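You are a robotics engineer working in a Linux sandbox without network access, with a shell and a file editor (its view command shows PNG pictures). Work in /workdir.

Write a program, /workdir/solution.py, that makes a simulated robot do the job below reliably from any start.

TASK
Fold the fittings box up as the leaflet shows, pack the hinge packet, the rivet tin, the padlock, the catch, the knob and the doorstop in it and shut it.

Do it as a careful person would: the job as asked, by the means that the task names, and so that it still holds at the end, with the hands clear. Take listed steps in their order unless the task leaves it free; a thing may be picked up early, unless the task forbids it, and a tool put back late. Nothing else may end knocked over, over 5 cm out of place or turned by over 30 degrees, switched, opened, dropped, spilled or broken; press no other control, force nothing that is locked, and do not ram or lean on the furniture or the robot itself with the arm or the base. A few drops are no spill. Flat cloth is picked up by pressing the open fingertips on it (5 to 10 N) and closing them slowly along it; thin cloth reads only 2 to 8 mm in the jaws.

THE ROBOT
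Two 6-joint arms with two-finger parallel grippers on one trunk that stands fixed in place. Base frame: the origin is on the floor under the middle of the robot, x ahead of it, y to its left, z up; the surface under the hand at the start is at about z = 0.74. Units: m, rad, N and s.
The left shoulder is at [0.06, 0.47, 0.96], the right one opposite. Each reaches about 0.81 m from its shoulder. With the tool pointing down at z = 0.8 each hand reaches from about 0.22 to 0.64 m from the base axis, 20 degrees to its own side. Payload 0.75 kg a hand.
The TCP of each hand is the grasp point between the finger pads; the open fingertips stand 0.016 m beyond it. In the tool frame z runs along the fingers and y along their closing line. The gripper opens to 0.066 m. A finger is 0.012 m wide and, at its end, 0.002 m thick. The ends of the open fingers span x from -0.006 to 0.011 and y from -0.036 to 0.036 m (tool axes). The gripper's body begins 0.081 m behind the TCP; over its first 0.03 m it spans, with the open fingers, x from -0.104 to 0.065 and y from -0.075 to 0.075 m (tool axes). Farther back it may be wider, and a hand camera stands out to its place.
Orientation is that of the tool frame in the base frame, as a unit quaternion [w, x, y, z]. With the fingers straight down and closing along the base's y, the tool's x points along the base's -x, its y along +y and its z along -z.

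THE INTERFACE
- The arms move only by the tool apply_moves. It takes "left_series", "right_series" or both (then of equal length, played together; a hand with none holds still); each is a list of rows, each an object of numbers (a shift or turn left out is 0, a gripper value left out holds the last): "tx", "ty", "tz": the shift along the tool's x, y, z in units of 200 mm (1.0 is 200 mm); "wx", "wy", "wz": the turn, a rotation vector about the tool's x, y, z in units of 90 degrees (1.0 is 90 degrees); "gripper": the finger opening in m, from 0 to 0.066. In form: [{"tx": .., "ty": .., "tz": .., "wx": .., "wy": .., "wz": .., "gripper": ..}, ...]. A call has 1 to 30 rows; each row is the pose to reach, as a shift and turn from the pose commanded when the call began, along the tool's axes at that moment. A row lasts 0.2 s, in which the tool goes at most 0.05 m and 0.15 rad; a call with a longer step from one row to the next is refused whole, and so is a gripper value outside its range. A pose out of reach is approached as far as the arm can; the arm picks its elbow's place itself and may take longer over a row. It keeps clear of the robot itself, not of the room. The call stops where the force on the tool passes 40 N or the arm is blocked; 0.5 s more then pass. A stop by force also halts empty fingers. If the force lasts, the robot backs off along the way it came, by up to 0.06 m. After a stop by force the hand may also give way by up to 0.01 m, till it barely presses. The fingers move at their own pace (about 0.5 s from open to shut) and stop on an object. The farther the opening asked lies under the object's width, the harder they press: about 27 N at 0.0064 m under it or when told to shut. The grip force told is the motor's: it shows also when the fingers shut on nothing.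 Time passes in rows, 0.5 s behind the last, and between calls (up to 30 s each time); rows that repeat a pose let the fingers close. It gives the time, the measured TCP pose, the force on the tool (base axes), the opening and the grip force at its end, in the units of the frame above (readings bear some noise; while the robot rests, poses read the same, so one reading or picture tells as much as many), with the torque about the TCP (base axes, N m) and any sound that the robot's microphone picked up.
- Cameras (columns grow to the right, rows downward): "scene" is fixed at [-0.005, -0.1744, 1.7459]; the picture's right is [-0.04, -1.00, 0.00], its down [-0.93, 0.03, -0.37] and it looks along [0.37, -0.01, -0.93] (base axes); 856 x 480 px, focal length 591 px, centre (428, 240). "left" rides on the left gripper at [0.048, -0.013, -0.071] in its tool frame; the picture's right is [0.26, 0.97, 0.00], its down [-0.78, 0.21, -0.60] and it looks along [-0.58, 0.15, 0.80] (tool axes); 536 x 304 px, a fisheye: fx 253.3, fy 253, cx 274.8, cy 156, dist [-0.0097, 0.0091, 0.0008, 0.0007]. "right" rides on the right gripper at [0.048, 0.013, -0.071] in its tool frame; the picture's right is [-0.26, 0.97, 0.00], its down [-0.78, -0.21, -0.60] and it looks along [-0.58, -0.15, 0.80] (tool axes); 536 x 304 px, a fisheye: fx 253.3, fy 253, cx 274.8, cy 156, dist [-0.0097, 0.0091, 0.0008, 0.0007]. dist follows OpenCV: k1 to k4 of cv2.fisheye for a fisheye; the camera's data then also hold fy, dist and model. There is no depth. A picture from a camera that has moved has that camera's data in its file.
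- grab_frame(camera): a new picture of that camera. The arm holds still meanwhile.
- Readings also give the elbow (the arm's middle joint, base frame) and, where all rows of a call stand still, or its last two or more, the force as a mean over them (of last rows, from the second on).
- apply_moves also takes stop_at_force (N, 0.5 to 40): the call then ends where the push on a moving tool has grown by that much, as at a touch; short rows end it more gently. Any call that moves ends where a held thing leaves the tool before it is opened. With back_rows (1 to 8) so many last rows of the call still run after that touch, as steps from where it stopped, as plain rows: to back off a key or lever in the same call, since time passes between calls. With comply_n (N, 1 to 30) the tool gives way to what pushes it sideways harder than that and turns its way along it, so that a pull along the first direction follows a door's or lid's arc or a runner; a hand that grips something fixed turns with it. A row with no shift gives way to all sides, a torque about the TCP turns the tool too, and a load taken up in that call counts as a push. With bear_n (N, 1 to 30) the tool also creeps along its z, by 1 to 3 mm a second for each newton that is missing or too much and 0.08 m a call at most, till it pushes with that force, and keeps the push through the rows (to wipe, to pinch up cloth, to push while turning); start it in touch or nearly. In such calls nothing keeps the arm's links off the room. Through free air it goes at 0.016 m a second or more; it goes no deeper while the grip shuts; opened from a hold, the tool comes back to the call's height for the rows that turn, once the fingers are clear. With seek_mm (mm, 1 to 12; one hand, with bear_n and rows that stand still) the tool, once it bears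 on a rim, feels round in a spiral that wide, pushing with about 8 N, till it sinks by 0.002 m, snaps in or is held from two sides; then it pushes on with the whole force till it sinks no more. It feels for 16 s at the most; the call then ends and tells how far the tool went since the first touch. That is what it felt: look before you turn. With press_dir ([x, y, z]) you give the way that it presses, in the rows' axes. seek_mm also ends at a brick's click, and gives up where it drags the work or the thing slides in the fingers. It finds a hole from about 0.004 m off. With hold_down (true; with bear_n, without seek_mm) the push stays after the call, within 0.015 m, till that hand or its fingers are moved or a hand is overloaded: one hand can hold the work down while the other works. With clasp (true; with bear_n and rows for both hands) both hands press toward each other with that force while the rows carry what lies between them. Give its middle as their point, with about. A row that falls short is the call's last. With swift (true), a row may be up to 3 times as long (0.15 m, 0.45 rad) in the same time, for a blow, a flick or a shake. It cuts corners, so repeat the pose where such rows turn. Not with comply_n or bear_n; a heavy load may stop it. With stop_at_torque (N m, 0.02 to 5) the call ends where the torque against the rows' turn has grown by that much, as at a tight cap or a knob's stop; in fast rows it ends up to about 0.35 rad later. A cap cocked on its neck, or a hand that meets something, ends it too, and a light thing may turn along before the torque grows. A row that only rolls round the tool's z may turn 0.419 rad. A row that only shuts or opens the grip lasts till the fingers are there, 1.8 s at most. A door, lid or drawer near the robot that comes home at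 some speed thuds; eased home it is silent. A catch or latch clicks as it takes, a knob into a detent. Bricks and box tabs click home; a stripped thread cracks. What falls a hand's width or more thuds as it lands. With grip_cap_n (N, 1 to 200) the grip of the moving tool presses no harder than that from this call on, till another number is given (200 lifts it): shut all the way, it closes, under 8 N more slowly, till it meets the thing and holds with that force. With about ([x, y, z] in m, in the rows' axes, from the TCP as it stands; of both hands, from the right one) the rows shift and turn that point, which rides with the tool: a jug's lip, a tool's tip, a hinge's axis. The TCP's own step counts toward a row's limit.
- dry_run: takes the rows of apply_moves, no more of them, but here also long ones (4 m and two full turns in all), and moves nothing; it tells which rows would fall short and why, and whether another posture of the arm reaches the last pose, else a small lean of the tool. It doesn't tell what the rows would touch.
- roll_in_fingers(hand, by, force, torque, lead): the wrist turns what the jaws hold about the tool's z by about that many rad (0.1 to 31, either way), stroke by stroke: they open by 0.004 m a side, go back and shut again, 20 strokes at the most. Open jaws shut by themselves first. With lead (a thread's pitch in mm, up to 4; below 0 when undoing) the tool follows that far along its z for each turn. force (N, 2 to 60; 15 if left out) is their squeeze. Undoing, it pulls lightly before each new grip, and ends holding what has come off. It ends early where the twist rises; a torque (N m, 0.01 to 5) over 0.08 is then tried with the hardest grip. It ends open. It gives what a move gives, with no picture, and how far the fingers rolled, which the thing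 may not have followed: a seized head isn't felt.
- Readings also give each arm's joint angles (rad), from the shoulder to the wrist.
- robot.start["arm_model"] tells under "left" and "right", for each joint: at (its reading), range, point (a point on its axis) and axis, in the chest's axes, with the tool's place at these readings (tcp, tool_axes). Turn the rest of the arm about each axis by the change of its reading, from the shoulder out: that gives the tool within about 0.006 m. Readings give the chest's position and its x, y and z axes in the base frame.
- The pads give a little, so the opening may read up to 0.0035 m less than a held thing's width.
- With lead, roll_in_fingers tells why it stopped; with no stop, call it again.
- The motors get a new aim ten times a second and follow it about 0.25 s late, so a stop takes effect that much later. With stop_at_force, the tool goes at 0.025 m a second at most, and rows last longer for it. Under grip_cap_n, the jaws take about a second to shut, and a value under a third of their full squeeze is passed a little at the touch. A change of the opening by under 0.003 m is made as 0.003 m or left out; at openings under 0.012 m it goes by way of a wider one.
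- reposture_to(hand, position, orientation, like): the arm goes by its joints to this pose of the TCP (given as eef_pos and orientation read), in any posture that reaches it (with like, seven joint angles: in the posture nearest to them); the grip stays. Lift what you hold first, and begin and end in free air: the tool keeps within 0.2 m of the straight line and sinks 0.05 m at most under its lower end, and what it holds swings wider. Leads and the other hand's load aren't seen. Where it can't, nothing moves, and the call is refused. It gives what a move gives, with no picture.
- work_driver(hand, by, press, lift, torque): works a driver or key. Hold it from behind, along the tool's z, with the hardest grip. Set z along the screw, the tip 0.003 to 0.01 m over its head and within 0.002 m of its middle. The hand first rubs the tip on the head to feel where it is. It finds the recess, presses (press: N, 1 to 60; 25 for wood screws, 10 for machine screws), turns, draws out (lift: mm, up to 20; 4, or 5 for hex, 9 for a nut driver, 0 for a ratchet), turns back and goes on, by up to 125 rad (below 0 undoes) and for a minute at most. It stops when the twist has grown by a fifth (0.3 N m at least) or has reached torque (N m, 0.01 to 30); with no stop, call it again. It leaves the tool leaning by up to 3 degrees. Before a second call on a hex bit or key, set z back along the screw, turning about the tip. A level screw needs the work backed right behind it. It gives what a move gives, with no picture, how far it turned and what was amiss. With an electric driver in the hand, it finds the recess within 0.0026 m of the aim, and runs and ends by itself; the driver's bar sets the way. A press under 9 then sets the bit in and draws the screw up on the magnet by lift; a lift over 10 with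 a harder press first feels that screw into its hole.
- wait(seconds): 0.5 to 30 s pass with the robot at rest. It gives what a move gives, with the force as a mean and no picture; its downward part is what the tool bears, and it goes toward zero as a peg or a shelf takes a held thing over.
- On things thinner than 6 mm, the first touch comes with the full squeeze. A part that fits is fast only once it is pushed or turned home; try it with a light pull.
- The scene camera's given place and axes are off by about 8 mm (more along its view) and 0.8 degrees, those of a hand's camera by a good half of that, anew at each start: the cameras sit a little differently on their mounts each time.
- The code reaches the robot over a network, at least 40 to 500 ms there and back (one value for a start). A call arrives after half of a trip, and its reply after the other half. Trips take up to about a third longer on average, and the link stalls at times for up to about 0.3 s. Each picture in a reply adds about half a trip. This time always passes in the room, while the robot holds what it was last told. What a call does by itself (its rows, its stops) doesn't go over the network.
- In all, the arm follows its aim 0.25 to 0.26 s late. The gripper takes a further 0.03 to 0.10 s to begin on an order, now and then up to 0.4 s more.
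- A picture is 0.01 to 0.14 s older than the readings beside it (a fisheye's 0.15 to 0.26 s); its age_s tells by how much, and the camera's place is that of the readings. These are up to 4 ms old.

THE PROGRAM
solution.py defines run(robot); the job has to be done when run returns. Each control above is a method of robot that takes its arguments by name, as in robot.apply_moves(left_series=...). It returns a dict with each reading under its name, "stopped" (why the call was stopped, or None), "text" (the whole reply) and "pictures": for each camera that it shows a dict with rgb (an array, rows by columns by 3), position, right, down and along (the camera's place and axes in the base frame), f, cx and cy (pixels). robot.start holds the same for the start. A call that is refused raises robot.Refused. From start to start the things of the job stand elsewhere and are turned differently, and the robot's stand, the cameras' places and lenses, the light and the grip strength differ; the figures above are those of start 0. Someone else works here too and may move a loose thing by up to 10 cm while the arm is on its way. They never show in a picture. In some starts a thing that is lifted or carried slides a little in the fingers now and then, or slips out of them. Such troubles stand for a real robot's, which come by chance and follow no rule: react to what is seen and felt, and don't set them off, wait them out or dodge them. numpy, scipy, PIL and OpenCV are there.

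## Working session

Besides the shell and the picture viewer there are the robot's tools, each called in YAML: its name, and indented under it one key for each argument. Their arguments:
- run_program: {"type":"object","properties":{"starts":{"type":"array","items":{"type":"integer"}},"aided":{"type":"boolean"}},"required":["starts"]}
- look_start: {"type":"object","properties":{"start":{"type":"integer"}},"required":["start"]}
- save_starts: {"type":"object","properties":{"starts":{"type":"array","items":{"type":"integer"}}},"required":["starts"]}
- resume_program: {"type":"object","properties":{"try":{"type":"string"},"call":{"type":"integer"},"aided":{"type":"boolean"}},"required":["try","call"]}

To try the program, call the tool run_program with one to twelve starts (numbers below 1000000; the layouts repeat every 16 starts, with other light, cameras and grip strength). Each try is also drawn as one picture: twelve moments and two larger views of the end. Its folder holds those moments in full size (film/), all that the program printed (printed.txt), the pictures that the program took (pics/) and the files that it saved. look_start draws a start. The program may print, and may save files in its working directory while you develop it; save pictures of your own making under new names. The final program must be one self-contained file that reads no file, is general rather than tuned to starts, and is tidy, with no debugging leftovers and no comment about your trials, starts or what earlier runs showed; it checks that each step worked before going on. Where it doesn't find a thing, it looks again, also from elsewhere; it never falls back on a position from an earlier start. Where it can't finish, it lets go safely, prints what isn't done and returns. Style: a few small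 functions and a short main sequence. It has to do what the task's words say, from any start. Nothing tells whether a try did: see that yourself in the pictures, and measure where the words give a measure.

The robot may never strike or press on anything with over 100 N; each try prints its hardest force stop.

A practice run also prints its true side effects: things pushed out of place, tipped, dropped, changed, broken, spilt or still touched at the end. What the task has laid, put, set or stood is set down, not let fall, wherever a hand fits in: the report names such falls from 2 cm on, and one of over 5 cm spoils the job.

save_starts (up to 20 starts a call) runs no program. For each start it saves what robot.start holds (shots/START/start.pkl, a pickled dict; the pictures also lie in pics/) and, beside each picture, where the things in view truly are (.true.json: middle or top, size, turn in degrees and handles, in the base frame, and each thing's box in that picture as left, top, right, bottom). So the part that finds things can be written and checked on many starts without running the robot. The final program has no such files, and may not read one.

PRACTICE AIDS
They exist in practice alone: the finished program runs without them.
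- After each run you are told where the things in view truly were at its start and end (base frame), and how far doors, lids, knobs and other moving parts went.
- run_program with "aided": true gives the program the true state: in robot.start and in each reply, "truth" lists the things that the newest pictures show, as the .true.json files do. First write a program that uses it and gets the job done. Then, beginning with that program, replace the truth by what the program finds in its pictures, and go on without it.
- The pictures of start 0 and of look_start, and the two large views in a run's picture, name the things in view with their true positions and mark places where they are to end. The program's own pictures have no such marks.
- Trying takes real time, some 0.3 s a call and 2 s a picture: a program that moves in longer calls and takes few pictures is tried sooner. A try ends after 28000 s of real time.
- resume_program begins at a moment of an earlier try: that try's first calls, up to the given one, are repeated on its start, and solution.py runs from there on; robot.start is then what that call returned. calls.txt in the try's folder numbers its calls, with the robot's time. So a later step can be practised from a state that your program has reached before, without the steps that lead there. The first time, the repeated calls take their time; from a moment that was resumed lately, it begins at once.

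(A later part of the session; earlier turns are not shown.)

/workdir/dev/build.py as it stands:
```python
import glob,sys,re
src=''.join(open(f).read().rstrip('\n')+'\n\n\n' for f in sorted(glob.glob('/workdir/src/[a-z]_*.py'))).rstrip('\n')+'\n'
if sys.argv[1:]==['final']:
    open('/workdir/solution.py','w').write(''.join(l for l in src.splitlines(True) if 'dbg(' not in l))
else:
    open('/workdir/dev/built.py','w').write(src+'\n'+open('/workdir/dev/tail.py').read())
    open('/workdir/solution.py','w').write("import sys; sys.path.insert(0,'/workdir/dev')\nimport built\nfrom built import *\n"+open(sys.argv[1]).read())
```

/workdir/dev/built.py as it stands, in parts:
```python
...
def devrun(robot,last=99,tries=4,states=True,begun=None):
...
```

```bash
cd /workdir; grep -l "out of reach" runs/0[5-9]*/log.txt | head -30; grep -h -B6 -A3 "out of reach" runs/090_start63/log.txt | cut -c1-600; cat dev/tail.py
```

```text
runs/061_start3/log.txt
runs/062_start0/log.txt
runs/063_start1/log.txt
runs/063_start3/log.txt
runs/063_start5/log.txt
runs/075_start8/log.txt
runs/080_start1/log.txt
runs/082_start36/log.txt
runs/082_start37/log.txt
runs/082_start39/log.txt
runs/082_start41/log.txt
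runs/082_start42/log.txt
runs/082_start43/log.txt
runs/082_start44/log.txt
runs/082_start45/log.txt
runs/082_start46/log.txt
runs/082_start47/log.txt
runs/085_start50/log.txt
runs/085_start63/log.txt
runs/088_start74/log.txt
runs/089_start72/log.txt
runs/089_start75/log.txt
runs/090_start63/log.txt
314 t606 state 85 [403  31  -2] F=74 T=70 I=4 fs=79 ns=80 ffe=87 nfe=86 fbe=-12 nbe=-5 l[-1 96 57]e[ 1  5 -2]w66F[-8  9  5] r[ -2 -48   5]e[ 0 -1  0]w66F[ 1  2 24]
317 t609 state 112 [403  31  -2] F=84 T=89 I=25 fs=79 ns=80 ffe=89 nfe=90 fbe=-12 nbe=-5 l[ 6 66 35]e[7 7 3]w48F[-6  8 10] r[ -2 -48   5]e[ 0 -1  0]w66F[ 1  1 24]
319 t611 state 160 [403  31  -2] F=89 T=97 I=62 fs=79 ns=80 ffe=90 nfe=90 fbe=-12 nbe=-5 l[ 3 71 21]e[4 2 3]w25F[-5  4  8] r[ -2 -48   5]e[ 0 -1  0]w66F[ 0  2 23]
322 t614 state low [403  31  -2] F=89 T=97 I=59 fs=79 ns=80 ffe=90 nfe=90 fbe=-12 nbe=-5 l[ 0 67 10]e[1 1 0]w33F[-6  5  7] r[ -2 -48   5]e[ 0 -1  0]w66F[ 0  1 23]
324 t617 state pinched [402  33  -1] F=90 T=70 I=110 fs=79 ns=80 ffe=90 nfe=90 fbe=-12 nbe=-5 l[-1 73 12]e[-2 -5  1]w8F[  5 -13  -4] r[ -2 -49   5]e[-1  0  0]w66F[ 0  3 23]
327 t623 state dragged [401  34   0] F=90 T=80 I=101 fs=79 ns=80 ffe=90 nfe=90 fbe=-12 nbe=-5 l[-4 73  2]e[-8 -4 -7]w9F[  6 -12  18] r[ -2 -49   5]e[-1  0  0]w66F[ 0  3 22]
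   !! 329 left hand out of reach, approached as far as the arm can: row 1 (row 1: the arm can't take that pose from this posture; short by 0.0 m and 0.087 rad)
329 t625 FAILED a pose was out of reach ['lock_front:1850', 'seat_tabs:1580', 'grip:861', 'move:858', 'play:843'] l[-3 73  3]e[0 0 0]w18F[ 0  0 -1] r[ -2 -49   5]e[0 0 0]w66F[ 0  2 24]
339 t650 item doorstop [656 291 740   0] 0.39 [-10.   7.   0.   0.]
339 t650 look S review 0.49 [396  38   0] [-5.2  5.5  0. ] T=70/79 ffe=77/90 nfe=82/90
349 t678 look S inspect 0.47 [395  37   0] [-6.3  4.2  0. ] F=88/90 T=68/79 ffe=83/90 nfe=84/90
import pickle,glob,time,os,sys
np.set_printoptions(suppress=True,linewidth=200,precision=1)
TRUE={'front':'front wall','top':'wall top','inner':'inner wall','back':'back wall','lid':'lid','flap':'lid flap','far side':'left side','near side':'right side','far front ear':'left front ear','near front ear':'right front ear','far back ear':'left back ear','near back ear':'right back ear','far wing':'left lid wing','near wing':'right lid wing'}
def say(*a):
    with open('log.txt','a') as f: print(*a,file=f)
class D: truth={}; n=0; job=None; log=[]; pics=0; quiet=False
def tbox():
    t=D.truth.get('fittings box')
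    return t and Box(t['centre'][0]*1000,t['centre'][1]*1000,t['yaw']%360-180,{k:D.truth[n]['now'] for k,n in TRUE.items() if n in D.truth})
def tplace(k):
    t=D.truth.get(k)
    if not t: return None
    c=np.array(t['centre'])*1000; c[2]=BENCH
    if k=='padlock': c=c-12*yawed(t['yaw'])[:,0]
    return vec(*c,t['yaw'])
def take(r):
    for t in r.get('truth',[]): D.truth[t['name'].replace('fittings box ','')]=t
_call=Rig.call
def call(self,control,**a):
    if D.job is not self: D.job=self; take(self.robot.start)
    try: r=_call(self,control,**a)
    except Failed as e: D.n+=1; raise
    D.n+=1; take(r)
    for h in('left','right'):
        F=r.get(h+'_wrist_force')
        if F is not None and norm(F)>33 and control=='apply_moves': say('   force',D.n,h,np.round(F),sys._getframe(3).f_code.co_name)
    for l in r['text'].split('\n'):
        if l and not l.startswith(('left_','right_','chest','time_s','left joints','right joints','taken','stops so far')): say('   !!',D.n,l[:200])
    return r
Rig.call=call
_view=Job.view
def view(self,arm=None):
    v=_view(self,arm); v.n=D.n
    D.log.append(dict(n=D.n,cam=arm.name if arm else 'scene',position=v.position,axes=v.axes,free=np.packbits(v.free),box=(self.box.place.copy(),dict(self.box.angles)),truth=dict(D.truth),places=dict(self.places),errors=self.errors.copy(),
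        arms={a.name:dict(q=a.joints,reading=a.reading,tip=a.tip,axes=a.axes,position=a.position,width=a.width) for a in self.arms},caller=sys._getframe(2).f_code.co_name))
    return v
Job.view=view
def save(): pickle.dump(D.log,open('views.pkl','wb'))
SHORT={'front':'F','top':'T','inner':'I','back':'B','lid':'L','flap':'P','far side':'fs','near side':'ns','far front ear':'ffe','near front ear':'nfe','far back ear':'fbe','near back ear':'nbe','far wing':'fw','near wing':'nw'}
def hands(j):
    t=tbox() or j.box
    return ' '.join(f"{a.name[0]}{np.round(t.local(a.tip)).astype(int)}e{np.round((a.tip-a.goal.tip)@t.axes).astype(int)}w{a.width:.0f}F{np.round(j.reply[a.name+'_wrist_force']).astype(int)}" for a in j.arms if norm(a.goal.tip-a.park.tip)>60)
def dbg(**k):
    j=D.job; T=f"{D.n} t{j.reply['time_s']:.0f}"
    for key,v in k.items():
        t=tbox()
        if key=='route':
            if v[2]>3: say('   route',D.n+1,v[0],v[1],round(v[2]),v[3])
        elif key=='sight': say(T,'sight',v[0] and v[0].name,f'{v[2].share:.2f}',v[2].cameras[0][:3],np.degrees(v[2].cameras[0][3:]))
        elif key=='misfit': D.misfit=v
        elif key in('found','parts'): pass
        elif key=='miss': say('     miss',v)
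        elif key=='peek':
            b=j.box; j.box=b.bent({'back':88,'lid':79})
            try: j.look(j.left,scan={'lid':(),'flap':(60,80,98)})
            except Failed: pass
            j.box=b
        elif key=='look':
            arms,hinge,f=v; b=f.box; D.log[-1]['fit']=(b.place.copy(),dict(b.angles))
            for l in D.log[-max(len(arms),1):]: l['fit']=(b.place.copy(),dict(b.angles)); l['hinge']=hinge; l['group']=D.n
            hinge=hinge and hinges_of(hinge); names=[n for n in SHORT if (hinge and n in hinge) or (t and abs(b.angle(n)-t.angle(n))>5)]
            say(T,'look',''.join(a.name[0] for a in arms) or 'S',sys._getframe(2).f_code.co_name,f'{f.share:.2f}',np.round(b.place).astype(int),b.place-t.place if t else '',*[f"{SHORT[n]}={b.angle(n):.0f}/{t.angle(n) if t else 0:.0f}" for n in names])
        elif key=='item':
            p=tplace(v[0]); e=v[1]-p if p is not None and v[1] is not None else None
            if e is not None: tn=FITTINGS[v[0]].turns; e[3]=(e[3]+tn/2)%tn-tn/2 if tn else 0
            if sys._getframe(1).f_code.co_name!='survey' or (v[2]<0.55 and not j.packed(v[0])) or (e is not None and norm(e[:2])>15 and v[2]>0.4 and j.sightings): say(T,'item',v[0],None if v[1] is None else np.round(v[1]).astype(int),f'{v[2]:.2f}',e)
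        elif key=='plan':
            c=v[2]; say(T,'plan',v[0],f'{v[1]:.1f}',c and (c.arm.name,round(c.take.width),np.round(c.take.axes[:,2],2).tolist(),np.round(c.place).astype(int).tolist()))
        elif key=='state':
            if D.aided and not v.startswith('lean') and v!='20':
                j.view(); t=tbox()
            say(T,'state',v,*([np.round(t.place).astype(int)]+[f'{SHORT[n]}={a:.0f}' for n,a in t.angles.items() if abs(a)>3 and not(j.locked and n in WALLS and abs(a-90)<4)] if t else []),hands(j))
        elif key=='failed':
            import traceback
            say(T,'FAILED',v,[f'{f.name}:{f.lineno}' for f in traceback.extract_tb(v.__traceback__)[1:]],hands(j))
        else: say(T,key,v)
def checkpoint(job,k):
    r,rep=job.robot,job.reply; job.robot=None; job.reply={a:b for a,b in rep.items() if a!='pictures'}
    pickle.dump((job,D.n,D.truth),open(f'ck{k}.pkl','wb')); job.robot,job.reply=r,rep
    say(f"==== step {k} call {D.n} t{rep['time_s']:.0f} cpu{time.process_time():.0f}",time.strftime('%H:%M'),list(STEPS)[k] if k<len(STEPS) else 'end')
def restore(robot,states=True):
    D.aided='truth' in robot.start and states; t=robot.start['time_s']; job,first=Job(robot),0
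    if t>1:
        for f in sorted(glob.glob('/workdir/runs/*/log.txt'),reverse=True):
            for k,n,tt in re.findall(r'==== step (\d+) call (\d+) t(\d+)',open(f).read()):
                if abs(int(tt)-t)<1.1 and not first and os.path.exists(f.replace('log.txt',f'ck{k}.pkl')):
                    j,n,truth=pickle.load(open(f.replace('log.txt',f'ck{k}.pkl'),'rb'))
                    if all(np.allclose(j.reply[h+'_joint angles'],robot.start[h+'_joint angles'],atol=0.004) for h in('left','right')):
                        job,D.n,D.truth,first=j,n,truth,int(k); job.robot=robot; job.unsure={}; say("restored",f,k); [setattr(a,'steady',getattr(a,'steady',False)) for a in job.arms]
        assert first
    D.job=job; take(robot.start)
    return job,first
def devrun(robot,last=99,tries=4,states=True,begun=None):
    job,first=begun or restore(robot,states)
    try:
        for k in range(first,min(last+1,len(STEPS))):
            checkpoint(job,k)
            if not attempt(job,list(STEPS.values())[k],review,tries): print('stopped in step',k); return job
        checkpoint(job,k+1)
        if k+1==len(STEPS): attempt(job,withdraw); print('done')
    finally: save()
    return job
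```

```bash
cd /workdir; grep -h -A1 "!! .*out of reach" runs/08[2-9]*/log.txt runs/09*/log.txt | cut -c1-330 | grep -v "^--" | head -70
```

```text
   !! 521 right hand out of reach, approached as far as the arm can: row 23 (row 23: joint 6 at its end (1 is at the shoulder); short by 0.006 m and 0.14 rad)
521 t939 FAILED a pose was out of reach ['fold_back:1766', 'fold_ear:1484', 'move:841', 'play:826'] l[ 5 65 59]e[0 0 0]w40F[ 0  0 16] r[-69 -25  24]e[0 0 0]w12F[-1 -9  3]
   !! 569 right hand out of reach, approached as far as the arm can: row 11 (row 11: joint 6 at its end (1 is at the shoulder); short by 0.002 m and 0.087 rad)
569 t1041 FAILED a pose was out of reach ['fold_back:1766', 'fold_ear:1484', 'move:841', 'play:826'] l[ 3 68 58]e[0 0 0]w40F[ 1 -1 21] r[-69 -24  24]e[0 0 0]w12F[ 1 -4  5]
   !! 620 right hand out of reach, approached as far as the arm can: row 17 (row 17: joint 6 at its end (1 is at the shoulder); short by 0.002 m and 0.07 rad)
620 t1146 FAILED a pose was out of reach ['fold_back:1766', 'fold_ear:1484', 'move:841', 'play:826'] l[ 3 69 59]e[0 0 0]w40F[-1  3 20] r[-70 -27  25]e[0 0 0]w12F[ 0 -6  3]
   !! 671 right hand out of reach, approached as far as the arm can: row 17 (row 17: joint 6 at its end (1 is at the shoulder); short by 0.002 m and 0.087 rad)
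671 t1253 FAILED a pose was out of reach ['fold_back:1766', 'fold_ear:1484', 'move:841', 'play:826'] l[ 4 68 58]e[0 0 0]w40F[ 1 -1 17] r[-70 -23  25]e[0 0 0]w12F[-1 -6  3]
   !! 478 right hand out of reach, approached as far as the arm can: row 23 (row 23: joint 6 at its end (1 is at the shoulder); short by 0.002 m and 0.07 rad)
478 t786 FAILED a pose was out of reach ['fold_back:1766', 'fold_ear:1484', 'move:841', 'play:826'] l[-2 56 58]e[0 0 0]w40F[ 0  0 17] r[-77 -35  27]e[0 0 0]w11F[ -3 -10   2]
   !! 646 right hand out of reach, approached as far as the arm can: row 10 (row 10: joint 6 at its end (1 is at the shoulder); short by 0.008 m and 0.157 rad)
646 t1112 FAILED a pose was out of reach ['fold_back:1766', 'fold_ear:1484', 'move:841', 'play:826'] l[-2 60 58]e[0 0 0]w40F[ 3  0 20] r[-76 -31  26]e[0 0 0]w12F[ -3 -13   2]
   !! 529 right hand out of reach, approached as far as the arm can: row 23 (row 23: joint 6 at its end (1 is at the shoulder); short by 0.006 m and 0.122 rad)
529 t908 FAILED a pose was out of reach ['fold_back:1766', 'fold_ear:1484', 'move:841', 'play:826'] l[ 2 56 57]e[0 0 0]w40F[ 2 -2 15] r[-67 -32  23]e[0 0 0]w11F[ 2 -4  2]
   !! 579 right hand out of reach, approached as far as the arm can: row 11 (row 11: joint 6 at its end (1 is at the shoulder); short by 0.003 m and 0.087 rad)
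579 t1007 FAILED a pose was out of reach ['fold_back:1766', 'fold_ear:1484', 'move:841', 'play:826'] l[ 1 56 57]e[0 0 0]w39F[ 2 -2 14] r[-68 -28  27]e[0 0 0]w12F[ -3 -10   3]
   !! 626 right hand out of reach, approached as far as the arm can: row 10 (row 10: joint 6 at its end (1 is at the shoulder); short by 0.003 m and 0.105 rad)
626 t1103 FAILED a pose was out of reach ['fold_back:1766', 'fold_ear:1484', 'move:841', 'play:826'] l[ 5 61 60]e[0 0 0]w40F[ 1 -1 18] r[-67 -33  23]e[0 0 0]w11F[-2 -9  3]
   !! 695 right hand out of reach, approached as far as the arm can: row 10 (row 10: joint 6 at its end (1 is at the shoulder); short by 0.005 m and 0.105 rad)
695 t1227 FAILED a pose was out of reach ['fold_back:1766', 'fold_ear:1484', 'move:841', 'play:826'] l[ 4 60 59]e[0 0 0]w39F[ 3 -2 18] r[-66 -32  24]e[0 0 0]w12F[ -3 -12   1]
   !! 505 right hand out of reach, approached as far as the arm can: row 22 (row 22: joint 6 at its end (1 is at the shoulder); short by 0.001 m and 0.052 rad)
505 t1014 FAILED a pose was out of reach ['fold_back:1766', 'fold_ear:1484', 'move:841', 'play:826'] l[-1 60 55]e[0 0 0]w40F[ 1  0 12] r[-70 -28  26]e[0 0 0]w12F[ -5 -14   2]
   !! 554 right hand out of reach, approached as far as the arm can: row 11 (row 11: joint 6 at its end (1 is at the shoulder); short by 0.005 m and 0.14 rad)
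554 t1126 FAILED a pose was out of reach ['fold_back:1766', 'fold_ear:1484', 'move:841', 'play:826'] l[ 0 64 58]e[0 0 0]w40F[ 1 -2 16] r[-71 -25  25]e[0 0 0]w12F[ 1 -6  2]
   !! 605 right hand out of reach, approached as far as the arm can: row 10 (row 10: joint 6 at its end (1 is at the shoulder); short by 0.005 m and 0.14 rad)
605 t1240 FAILED a pose was out of reach ['fold_back:1766', 'fold_ear:1484', 'move:841', 'play:826'] l[-2 64 58]e[0 0 0]w39F[ 0  0 17] r[-71 -26  27]e[0 0 0]w12F[ -3 -10   4]
   !! 672 right hand out of reach, approached as far as the arm can: row 16 (row 16: joint 6 at its end (1 is at the shoulder); short by 0.001 m and 0.087 rad)
672 t1382 FAILED a pose was out of reach ['fold_back:1766', 'fold_ear:1484', 'move:841', 'play:826'] l[ 3 66 58]e[0 0 0]w40F[ 1  0 16] r[-68 -26  21]e[0 0 0]w12F[ 2 -6  2]
   !! 550 right hand out of reach, approached as far as the arm can: row 23 (row 23: joint 6 at its end (1 is at the shoulder); short by 0.006 m and 0.14 rad)
550 t946 FAILED a pose was out of reach ['fold_back:1766', 'fold_ear:1484', 'move:841', 'play:826'] l[ 3 64 58]e[0 0 0]w41F[ 1  0 14] r[-71 -27  25]e[0 0 0]w12F[ -3 -10   4]
   !! 600 right hand out of reach, approached as far as the arm can: row 11 (row 11: joint 6 at its end (1 is at the shoulder); short by 0.003 m and 0.105 rad)
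600 t1047 FAILED a pose was out of reach ['fold_back:1766', 'fold_ear:1484', 'move:841', 'play:826'] l[ 5 63 58]e[0 0 0]w40F[ 0  0 16] r[-70 -25  24]e[0 0 0]w12F[ -4 -14   3]
   !! 648 right hand out of reach, approached as far as the arm can: row 10 (row 10: joint 6 at its end (1 is at the shoulder); short by 0.003 m and 0.105 rad)
648 t1144 FAILED a pose was out of reach ['fold_back:1766', 'fold_ear:1484', 'move:841', 'play:826'] l[ 3 62 58]e[0 0 0]w40F[ 0 -1 16] r[-70 -24  25]e[0 0 0]w12F[ -2 -10   3]
   !! 700 right hand out of reach, approached as far as the arm can: row 17 (row 17: joint 6 at its end (1 is at the shoulder); short by 0.002 m and 0.087 rad)
700 t1247 FAILED a pose was out of reach ['fold_back:1766', 'fold_ear:1484', 'move:841', 'play:826'] l[ 2 63 58]e[0 0 0]w40F[ 0  0 17] r[-70 -26  25]e[0 0 0]w12F[ 0 -6  3]
   !! 502 right hand out of reach, approached as far as the arm can: row 21 (row 21: joint 6 at its end (1 is at the shoulder); short by 0.004 m and 0.087 rad)
502 t1010 FAILED a pose was out of reach ['fold_back:1766', 'fold_ear:1484', 'move:841', 'play:826'] l[ 0 56 55]e[0 0 0]w40F[ 1 -1 16] r[-73 -22  42]e[0 0 0]w12F[ -4 -10  18]
   !! 542 right hand out of reach, approached as far as the arm can: row 23 (row 23: joint 6 at its end (1 is at the shoulder); short by 0.002 m and 0.07 rad)
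542 t966 FAILED a pose was out of reach ['fold_back:1766', 'fold_ear:1484', 'move:841', 'play:826'] l[-3 66 58]e[0 0 0]w39F[ 0  1 15] r[-75 -28  25]e[0 0 0]w12F[ 1 -3  2]
   !! 667 right hand out of reach, approached as far as the arm can: row 10 (row 10: joint 6 at its end (1 is at the shoulder); short by 0.007 m and 0.14 rad)
667 t1252 FAILED a pose was out of reach ['fold_back:1766', 'fold_ear:1484', 'move:841', 'play:826'] l[-2 65 57]e[0 0 0]w40F[ 0  1 17] r[-76 -25  26]e[0 0 0]w12F[ 2 -4  4]
   !! 496 right hand out of reach, approached as far as the arm can: row 23 (row 23: joint 6 at its end (1 is at the shoulder); short by 0.002 m and 0.052 rad)
496 t839 FAILED a pose was out of reach ['fold_back:1766', 'fold_ear:1484', 'move:841', 'play:826'] l[-4 67 58]e[0 0 0]w40F[ 0  0 18] r[-74 -24  22]e[0 0 0]w12F[-2 -9  3]
   !! 470 right hand out of reach, approached as far as the arm can: row 22 (row 22: joint 6 at its end (1 is at the shoulder); short by 0.001 m and 0.07 rad)
470 t853 FAILED a pose was out of reach ['fold_back:1766', 'fold_ear:1484', 'move:841', 'play:826'] l[ 3 66 59]e[0 0 0]w40F[ 0  0 17] r[-70 -28  23]e[0 0 0]w12F[ 3 -1  3]
   !! 533 right hand out of reach, approached as far as the arm can: row 18 (row 18: joint 6 at its end (1 is at the shoulder); short by 0.003 m and 0.105 rad)
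533 t978 FAILED a pose was out of reach ['fold_back:1766', 'fold_ear:1484', 'move:841', 'play:826'] l[ 2 68 59]e[0 0 0]w39F[ 2 -1 17] r[-70 -28  23]e[0 0 0]w12F[ 0 -8  4]
   !! 598 right hand out of reach, approached as far as the arm can: row 10 (row 10: joint 6 at its end (1 is at the shoulder); short by 0.005 m and 0.14 rad)
598 t1100 FAILED a pose was out of reach ['fold_back:1766', 'fold_ear:1484', 'move:841', 'play:826'] l[ 0 62 56]e[0 0 0]w40F[ 2  0 14] r[-71 -26  24]e[0 0 0]w12F[ 1 -5  3]
   !! 662 right hand out of reach, approached as far as the arm can: row 10 (row 10: joint 6 at its end (1 is at the shoulder); short by 0.005 m and 0.157 rad)
662 t1224 FAILED a pose was out of reach ['fold_back:1766', 'fold_ear:1484', 'move:841', 'play:826'] l[ 0 63 57]e[0 0 0]w39F[ 0  0 16] r[-70 -26  23]e[0 0 0]w12F[ 3 -3  4]
   !! 464 right hand out of reach, approached as far as the arm can: row 22 (row 22: joint 6 at its end (1 is at the shoulder); short by 0.005 m and 0.14 rad)
464 t1014 FAILED a pose was out of reach ['fold_back:1766', 'fold_ear:1484', 'move:841', 'play:826'] l[-5 62 55]e[0 0 0]w40F[ 2 -2 12] r[-75 -27  24]e[0 0 0]w12F[ -5 -14   3]
   !! 513 right hand out of reach, approached as far as the arm can: row 11 (row 11: joint 6 at its end (1 is at the shoulder); short by 0.003 m and 0.105 rad)
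513 t1132 FAILED a pose was out of reach ['fold_back:1766', 'fold_ear:1484', 'move:841', 'play:826'] l[-6 62 55]e[0 0 0]w40F[ 2 -1 13] r[-77 -23  25]e[0 0 0]w12F[ -3 -11   2]
   !! 563 right hand out of reach, approached as far as the arm can: row 10 (row 10: joint 6 at its end (1 is at the shoulder); short by 0.004 m and 0.122 rad)
563 t1254 FAILED a pose was out of reach ['fold_back:1766', 'fold_ear:1484', 'move:841', 'play:826'] l[-6 66 57]e[0 0 0]w40F[-1  0 16] r[-76 -25  23]e[0 0 0]w12F[-2 -9  3]
   !! 612 right hand out of reach, approached as far as the arm can: row 17 (row 17: joint 6 at its end (1 is at the shoulder); short by 0.002 m and 0.105 rad)
612 t1373 FAILED a pose was out of reach ['fold_back:1766', 'fold_ear:1484', 'move:841', 'play:826'] l[-6 65 57]e[0 0 0]w40F[-1  0 16] r[-77 -25  25]e[0 0 0]w12F[ -3 -13   2]
   !! 298 left hand out of reach, approached as far as the arm can: row 1 (row 1: the arm can't take that pose from this posture; short by 0.0 m and 0.07 rad)
298 t537 FAILED a pose was out of reach ['lock_front:1817', 'seat_tabs:1559', 'grip:846', 'move:843', 'play:828'] l[ 6 62 39]e[0 0 0]w36F[ 5 -5  1] r[ -4 -47   6]e[0 0 0]w66F[ 0  2 25]
   !! 305 left hand out of reach, approached as far as the arm can: row 20 (row 20: the arm would meet the robot's body; short by 0.006 m and 0.017 rad)
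305 t585 FAILED a pose was out of reach ['fold_front_ears:1817', 'fold_ear:1482', 'travel:1023', 'swing:906', 'play:828'] l[-129  122   54]e[0 0 0]w30F[ 0 -2  5] r[  1 -54   7]e[0 0 0]w66F[-2  3 20]
   !! 333 left hand out of reach, approached as far as the arm can: row 2 (row 2: the arm would meet the robot's body; short by 0.022 m and 0.017 rad)
333 t645 FAILED a pose was out of reach ['fold_front_ears:1817', 'fold_ear:1486', 'move:843', 'play:828'] l[-119  122   39]e[0 0 0]w30F[ 0 -2  4] r[  5 -53   6]e[0 0 0]w66F[-3  0 25]
   !! 329 left hand out of reach, approached as far as the arm can: row 1 (row 1: the arm can't take that pose from this posture; short by 0.0 m and 0.087 rad)
329 t625 FAILED a pose was out of reach ['lock_front:1850', 'seat_tabs:1580', 'grip:861', 'move:858', 'play:843'] l[-3 73  3]e[0 0 0]w18F[ 0  0 -1] r[ -2 -49   5]e[0 0 0]w66F[ 0  2 24]
```

```bash
cd /workdir; cat > dev/m5.py <<'E'
def run(robot): devrun(robot,5,tries=2)
E
python3 dev/build.py dev/m5.py; cat solution.py
```

```text
import sys; sys.path.insert(0,'/workdir/dev')
import built
from built import *
def run(robot): devrun(robot,5,tries=2)
```

run_program:
  starts: [1012,1014]
  aided: true

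```text
start 1012: the program ran to its end; ended at 806 s after 364 calls; force stops 1, the hardest at 40 N; side effects: order box is still touched; picture: runs/092_start1012/film.png
truly, at the start (base frame, m): fittings box middle [0.459, -0.005, 0.741], turned -172.0 degrees; hinge packet middle [0.384, -0.355, 0.75], turned -170.0 degrees; fittings box inside top [0.459, -0.007, 0.743], turned -172.0 degrees; rivet tin middle [0.288, -0.333, 0.75], turned 8.0 degrees; padlock middle [0.543, -0.38, 0.748], turned 105.0 degrees; catch middle [0.533, 0.266, 0.748], turned 125.0 degrees; knob middle [0.652, 0.172, 0.752], turned 58.0 degrees; doorstop middle [0.304, 0.2, 0.751], turned 117.0 degrees; fittings box right front ear middle [0.323, 0.076, 0.741], turned to -0.0 degrees (shut 90.0, open 0.0); fittings box front wall middle [0.444, 0.094, 0.741], turned to -0.0 degrees (shut 90.0, open 0.0); fittings box wall top middle [0.44, 0.122, 0.741], turned to -0.0 degrees (shut 90.0, open 0.0); fittings box right side middle [0.338, -0.023, 0.741], turned to 0.0 degrees (shut 90.0, open 0.0); fittings box inner wall middle [0.436, 0.15, 0.741], turned to -0.0 degrees (shut 90.0, open 0.0); fittings box right lid wing middle [0.377, -0.216, 0.741], turned to 0.0 degrees (shut 90.0, open 0.0); fittings box right back ear middle [0.352, -0.121, 0.741], turned to 0.0 degrees (shut 90.0, open 0.0); fittings box left front ear middle [0.565, 0.112, 0.741], turned to -0.0 degrees (shut 90.0, open 0.0)
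truly, at the end (base frame, m): fittings box middle [0.386, 0.04, 0.741], turned -177.0 degrees; fittings box inside top [0.386, 0.038, 0.743], turned -177.0 degrees; padlock middle [0.543, -0.38, 0.748], turned 105.0 degrees; catch middle [0.52, 0.339, 0.748], turned 136.0 degrees; knob middle [0.652, 0.172, 0.752], turned 58.0 degrees; doorstop middle [0.294, 0.315, 0.751], turned 117.0 degrees; fittings box back wall middle [0.391, -0.059, 0.741], turned to 0.2 degrees (shut 90.0, open 0.0); fittings box wall top middle [0.382, 0.111, 0.793], turned to 82.3 degrees (shut 90.0, open 0.0); fittings box inner wall middle [0.383, 0.107, 0.768], turned to 96.8 degrees (shut 90.0, open 0.0); fittings box front wall middle [0.382, 0.114, 0.767], turned to 89.5 degrees (shut 90.0, open 0.0); fittings box right back ear middle [0.289, -0.064, 0.767], turned to -10.5 degrees (shut 90.0, open 0.0); fittings box left back ear middle [0.489, -0.054, 0.767], turned to -3.2 degrees (shut 90.0, open 0.0); fittings box right side middle [0.29, 0.035, 0.767], turned to 89.8 degrees (shut 90.0, open 0.0); fittings box left front ear middle [0.45, 0.114, 0.767], turned to 89.6 degrees (shut 90.0, open 0.0); fittings box left side middle [0.483, 0.045, 0.767], turned to 89.2 degrees (shut 90.0, open 0.0); fittings box right front ear middle [0.315, 0.108, 0.767], turned to 89.6 degrees (shut 90.0, open 0.0)
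truly, parts that move: fittings box right front ear turns from 90 (shut) to 0 (open) degrees: -0 at the start, -25.2 to 134.9 on the way, 89.6 at the end; fittings box front wall turns from 90 (shut) to 0 (open) degrees: -0 at the start, -0 to 91.2 on the way, 89.5 at the end; fittings box wall top turns from 90 (shut) to 0 (open) degrees: -0 at the start, -0 to 97.7 on the way, 82.3 at the end; fittings box right side turns from 90 (shut) to 0 (open) degrees: 0 at the start, 0 to 145.3 on the way, 89.8 at the end; fittings box inner wall turns from 90 (shut) to 0 (open) degrees: -0 at the start, -0 to 109.6 on the way, 96.8 at the end; fittings box right lid wing turns from 90 (shut) to 0 (open) degrees: 0 at the start, 0 to 0.4 on the way, 0.3 at the end; fittings box right back ear turns from 90 (shut) to 0 (open) degrees: 0 at the start, -25.2 to 0.6 on the way, -10.5 at the end; fittings box left front ear turns from 90 (shut) to 0 (open) degrees: -0 at the start, -16.4 to 136 on the way, 89.6 at the end
Trouble: stopped in row 2 (left hand): the force on the tool passed its limit at 40 N (the readings are from after the stop); the commanded pose is now the measured one

start 1014: the program ran to its end; ended at 974 s after 560 calls; force stops 1, the hardest at 40 N; side effects: order box is still touched; picture: runs/092_start1014/film.png
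truly, at the start (base frame, m): fittings box middle [0.421, -0.152, 0.741], turned 150.0 degrees; hinge packet middle [0.376, -0.529, 0.75], turned -164.0 degrees; fittings box inside top [0.421, -0.154, 0.743], turned 150.0 degrees; rivet tin middle [0.27, -0.492, 0.75], turned -15.0 degrees; padlock middle [0.498, -0.443, 0.748], turned 114.0 degrees; catch middle [0.552, 0.046, 0.748], turned -85.0 degrees; knob middle [0.461, 0.134, 0.752], turned -98.0 degrees; doorstop middle [0.619, 0.208, 0.751], turned -13.0 degrees; fittings box right front ear middle [0.365, -0.005, 0.741], turned to -0.0 degrees (shut 90.0, open 0.0); fittings box right side middle [0.315, -0.092, 0.741], turned to 0.0 degrees (shut 90.0, open 0.0); fittings box wall top middle [0.485, -0.041, 0.741], turned to -0.0 degrees (shut 90.0, open 0.0); fittings box front wall middle [0.471, -0.066, 0.741], turned to -0.0 degrees (shut 90.0, open 0.0); fittings box inner wall middle [0.5, -0.016, 0.741], turned to -0.0 degrees (shut 90.0, open 0.0); fittings box left lid wing middle [0.42, -0.379, 0.741], turned to 0.0 degrees (shut 90.0, open 0.0); fittings box lid middle [0.325, -0.321, 0.741], turned to -0.0 degrees (shut 90.0, open 0.0); fittings box lid flap middle [0.28, -0.399, 0.741], turned to 0.0 degrees (shut 90.0, open 0.0)
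truly, at the end (base frame, m): fittings box middle [0.399, 0.031, 0.741], turned 177.0 degrees; hinge packet middle [0.376, -0.529, 0.75], turned -164.0 degrees; fittings box inside top [0.399, 0.03, 0.743], turned 177.0 degrees; padlock middle [0.498, -0.443, 0.748], turned 114.0 degrees; catch middle [0.537, 0.334, 0.748], turned -91.0 degrees; knob middle [0.532, 0.394, 0.752], turned -92.0 degrees; doorstop middle [0.619, 0.208, 0.751], turned -13.0 degrees; fittings box back wall middle [0.395, -0.068, 0.742], turned to 0.3 degrees (shut 90.0, open 0.0); fittings box wall top middle [0.402, 0.102, 0.793], turned to 80.1 degrees (shut 90.0, open 0.0); fittings box inner wall middle [0.402, 0.098, 0.769], turned to 99.0 degrees (shut 90.0, open 0.0); fittings box front wall middle [0.403, 0.106, 0.767], turned to 89.5 degrees (shut 90.0, open 0.0); fittings box left back ear middle [0.495, -0.072, 0.767], turned to -6.4 degrees (shut 90.0, open 0.0); fittings box left front ear middle [0.47, 0.099, 0.767], turned to 89.6 degrees (shut 90.0, open 0.0); fittings box right back ear middle [0.292, -0.063, 0.767], turned to -11.8 degrees (shut 90.0, open 0.0); fittings box left side middle [0.496, 0.027, 0.767], turned to 89.3 degrees (shut 90.0, open 0.0); fittings box right side middle [0.303, 0.036, 0.767], turned to 89.6 degrees (shut 90.0, open 0.0)
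truly, parts that move: fittings box right front ear turns from 90 (shut) to 0 (open) degrees: -0 at the start, -27.9 to 140.5 on the way, 89.6 at the end; fittings box right side turns from 90 (shut) to 0 (open) degrees: 0 at the start, 0 to 146.5 on the way, 89.6 at the end; fittings box wall top turns from 90 (shut) to 0 (open) degrees: -0 at the start, -0.9 to 97.5 on the way, 80.1 at the end; fittings box front wall turns from 90 (shut) to 0 (open) degrees: -0 at the start, -0.1 to 90.7 on the way, 89.5 at the end; fittings box inner wall turns from 90 (shut) to 0 (open) degrees: -0 at the start, -0.9 to 109.8 on the way, 99 at the end; fittings box left lid wing turns from 90 (shut) to 0 (open) degrees: 0 at the start, 0 to 0.4 on the way, 0.3 at the end; fittings box lid turns from 90 (shut) to 0 (open) degrees: -0 at the start, -0.4 to 0.1 on the way, -0.4 at the end; fittings box lid flap turns from 90 (shut) to 0 (open) degrees: 0 at the start, 0 to 0.3 on the way, 0.2 at the end
Trouble: stopped in row 6 (right hand): the force on the tool passed its limit at 40 N (the readings are from after the stop); the commanded pose is now the measured one
Trouble: the front does not stay up
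```

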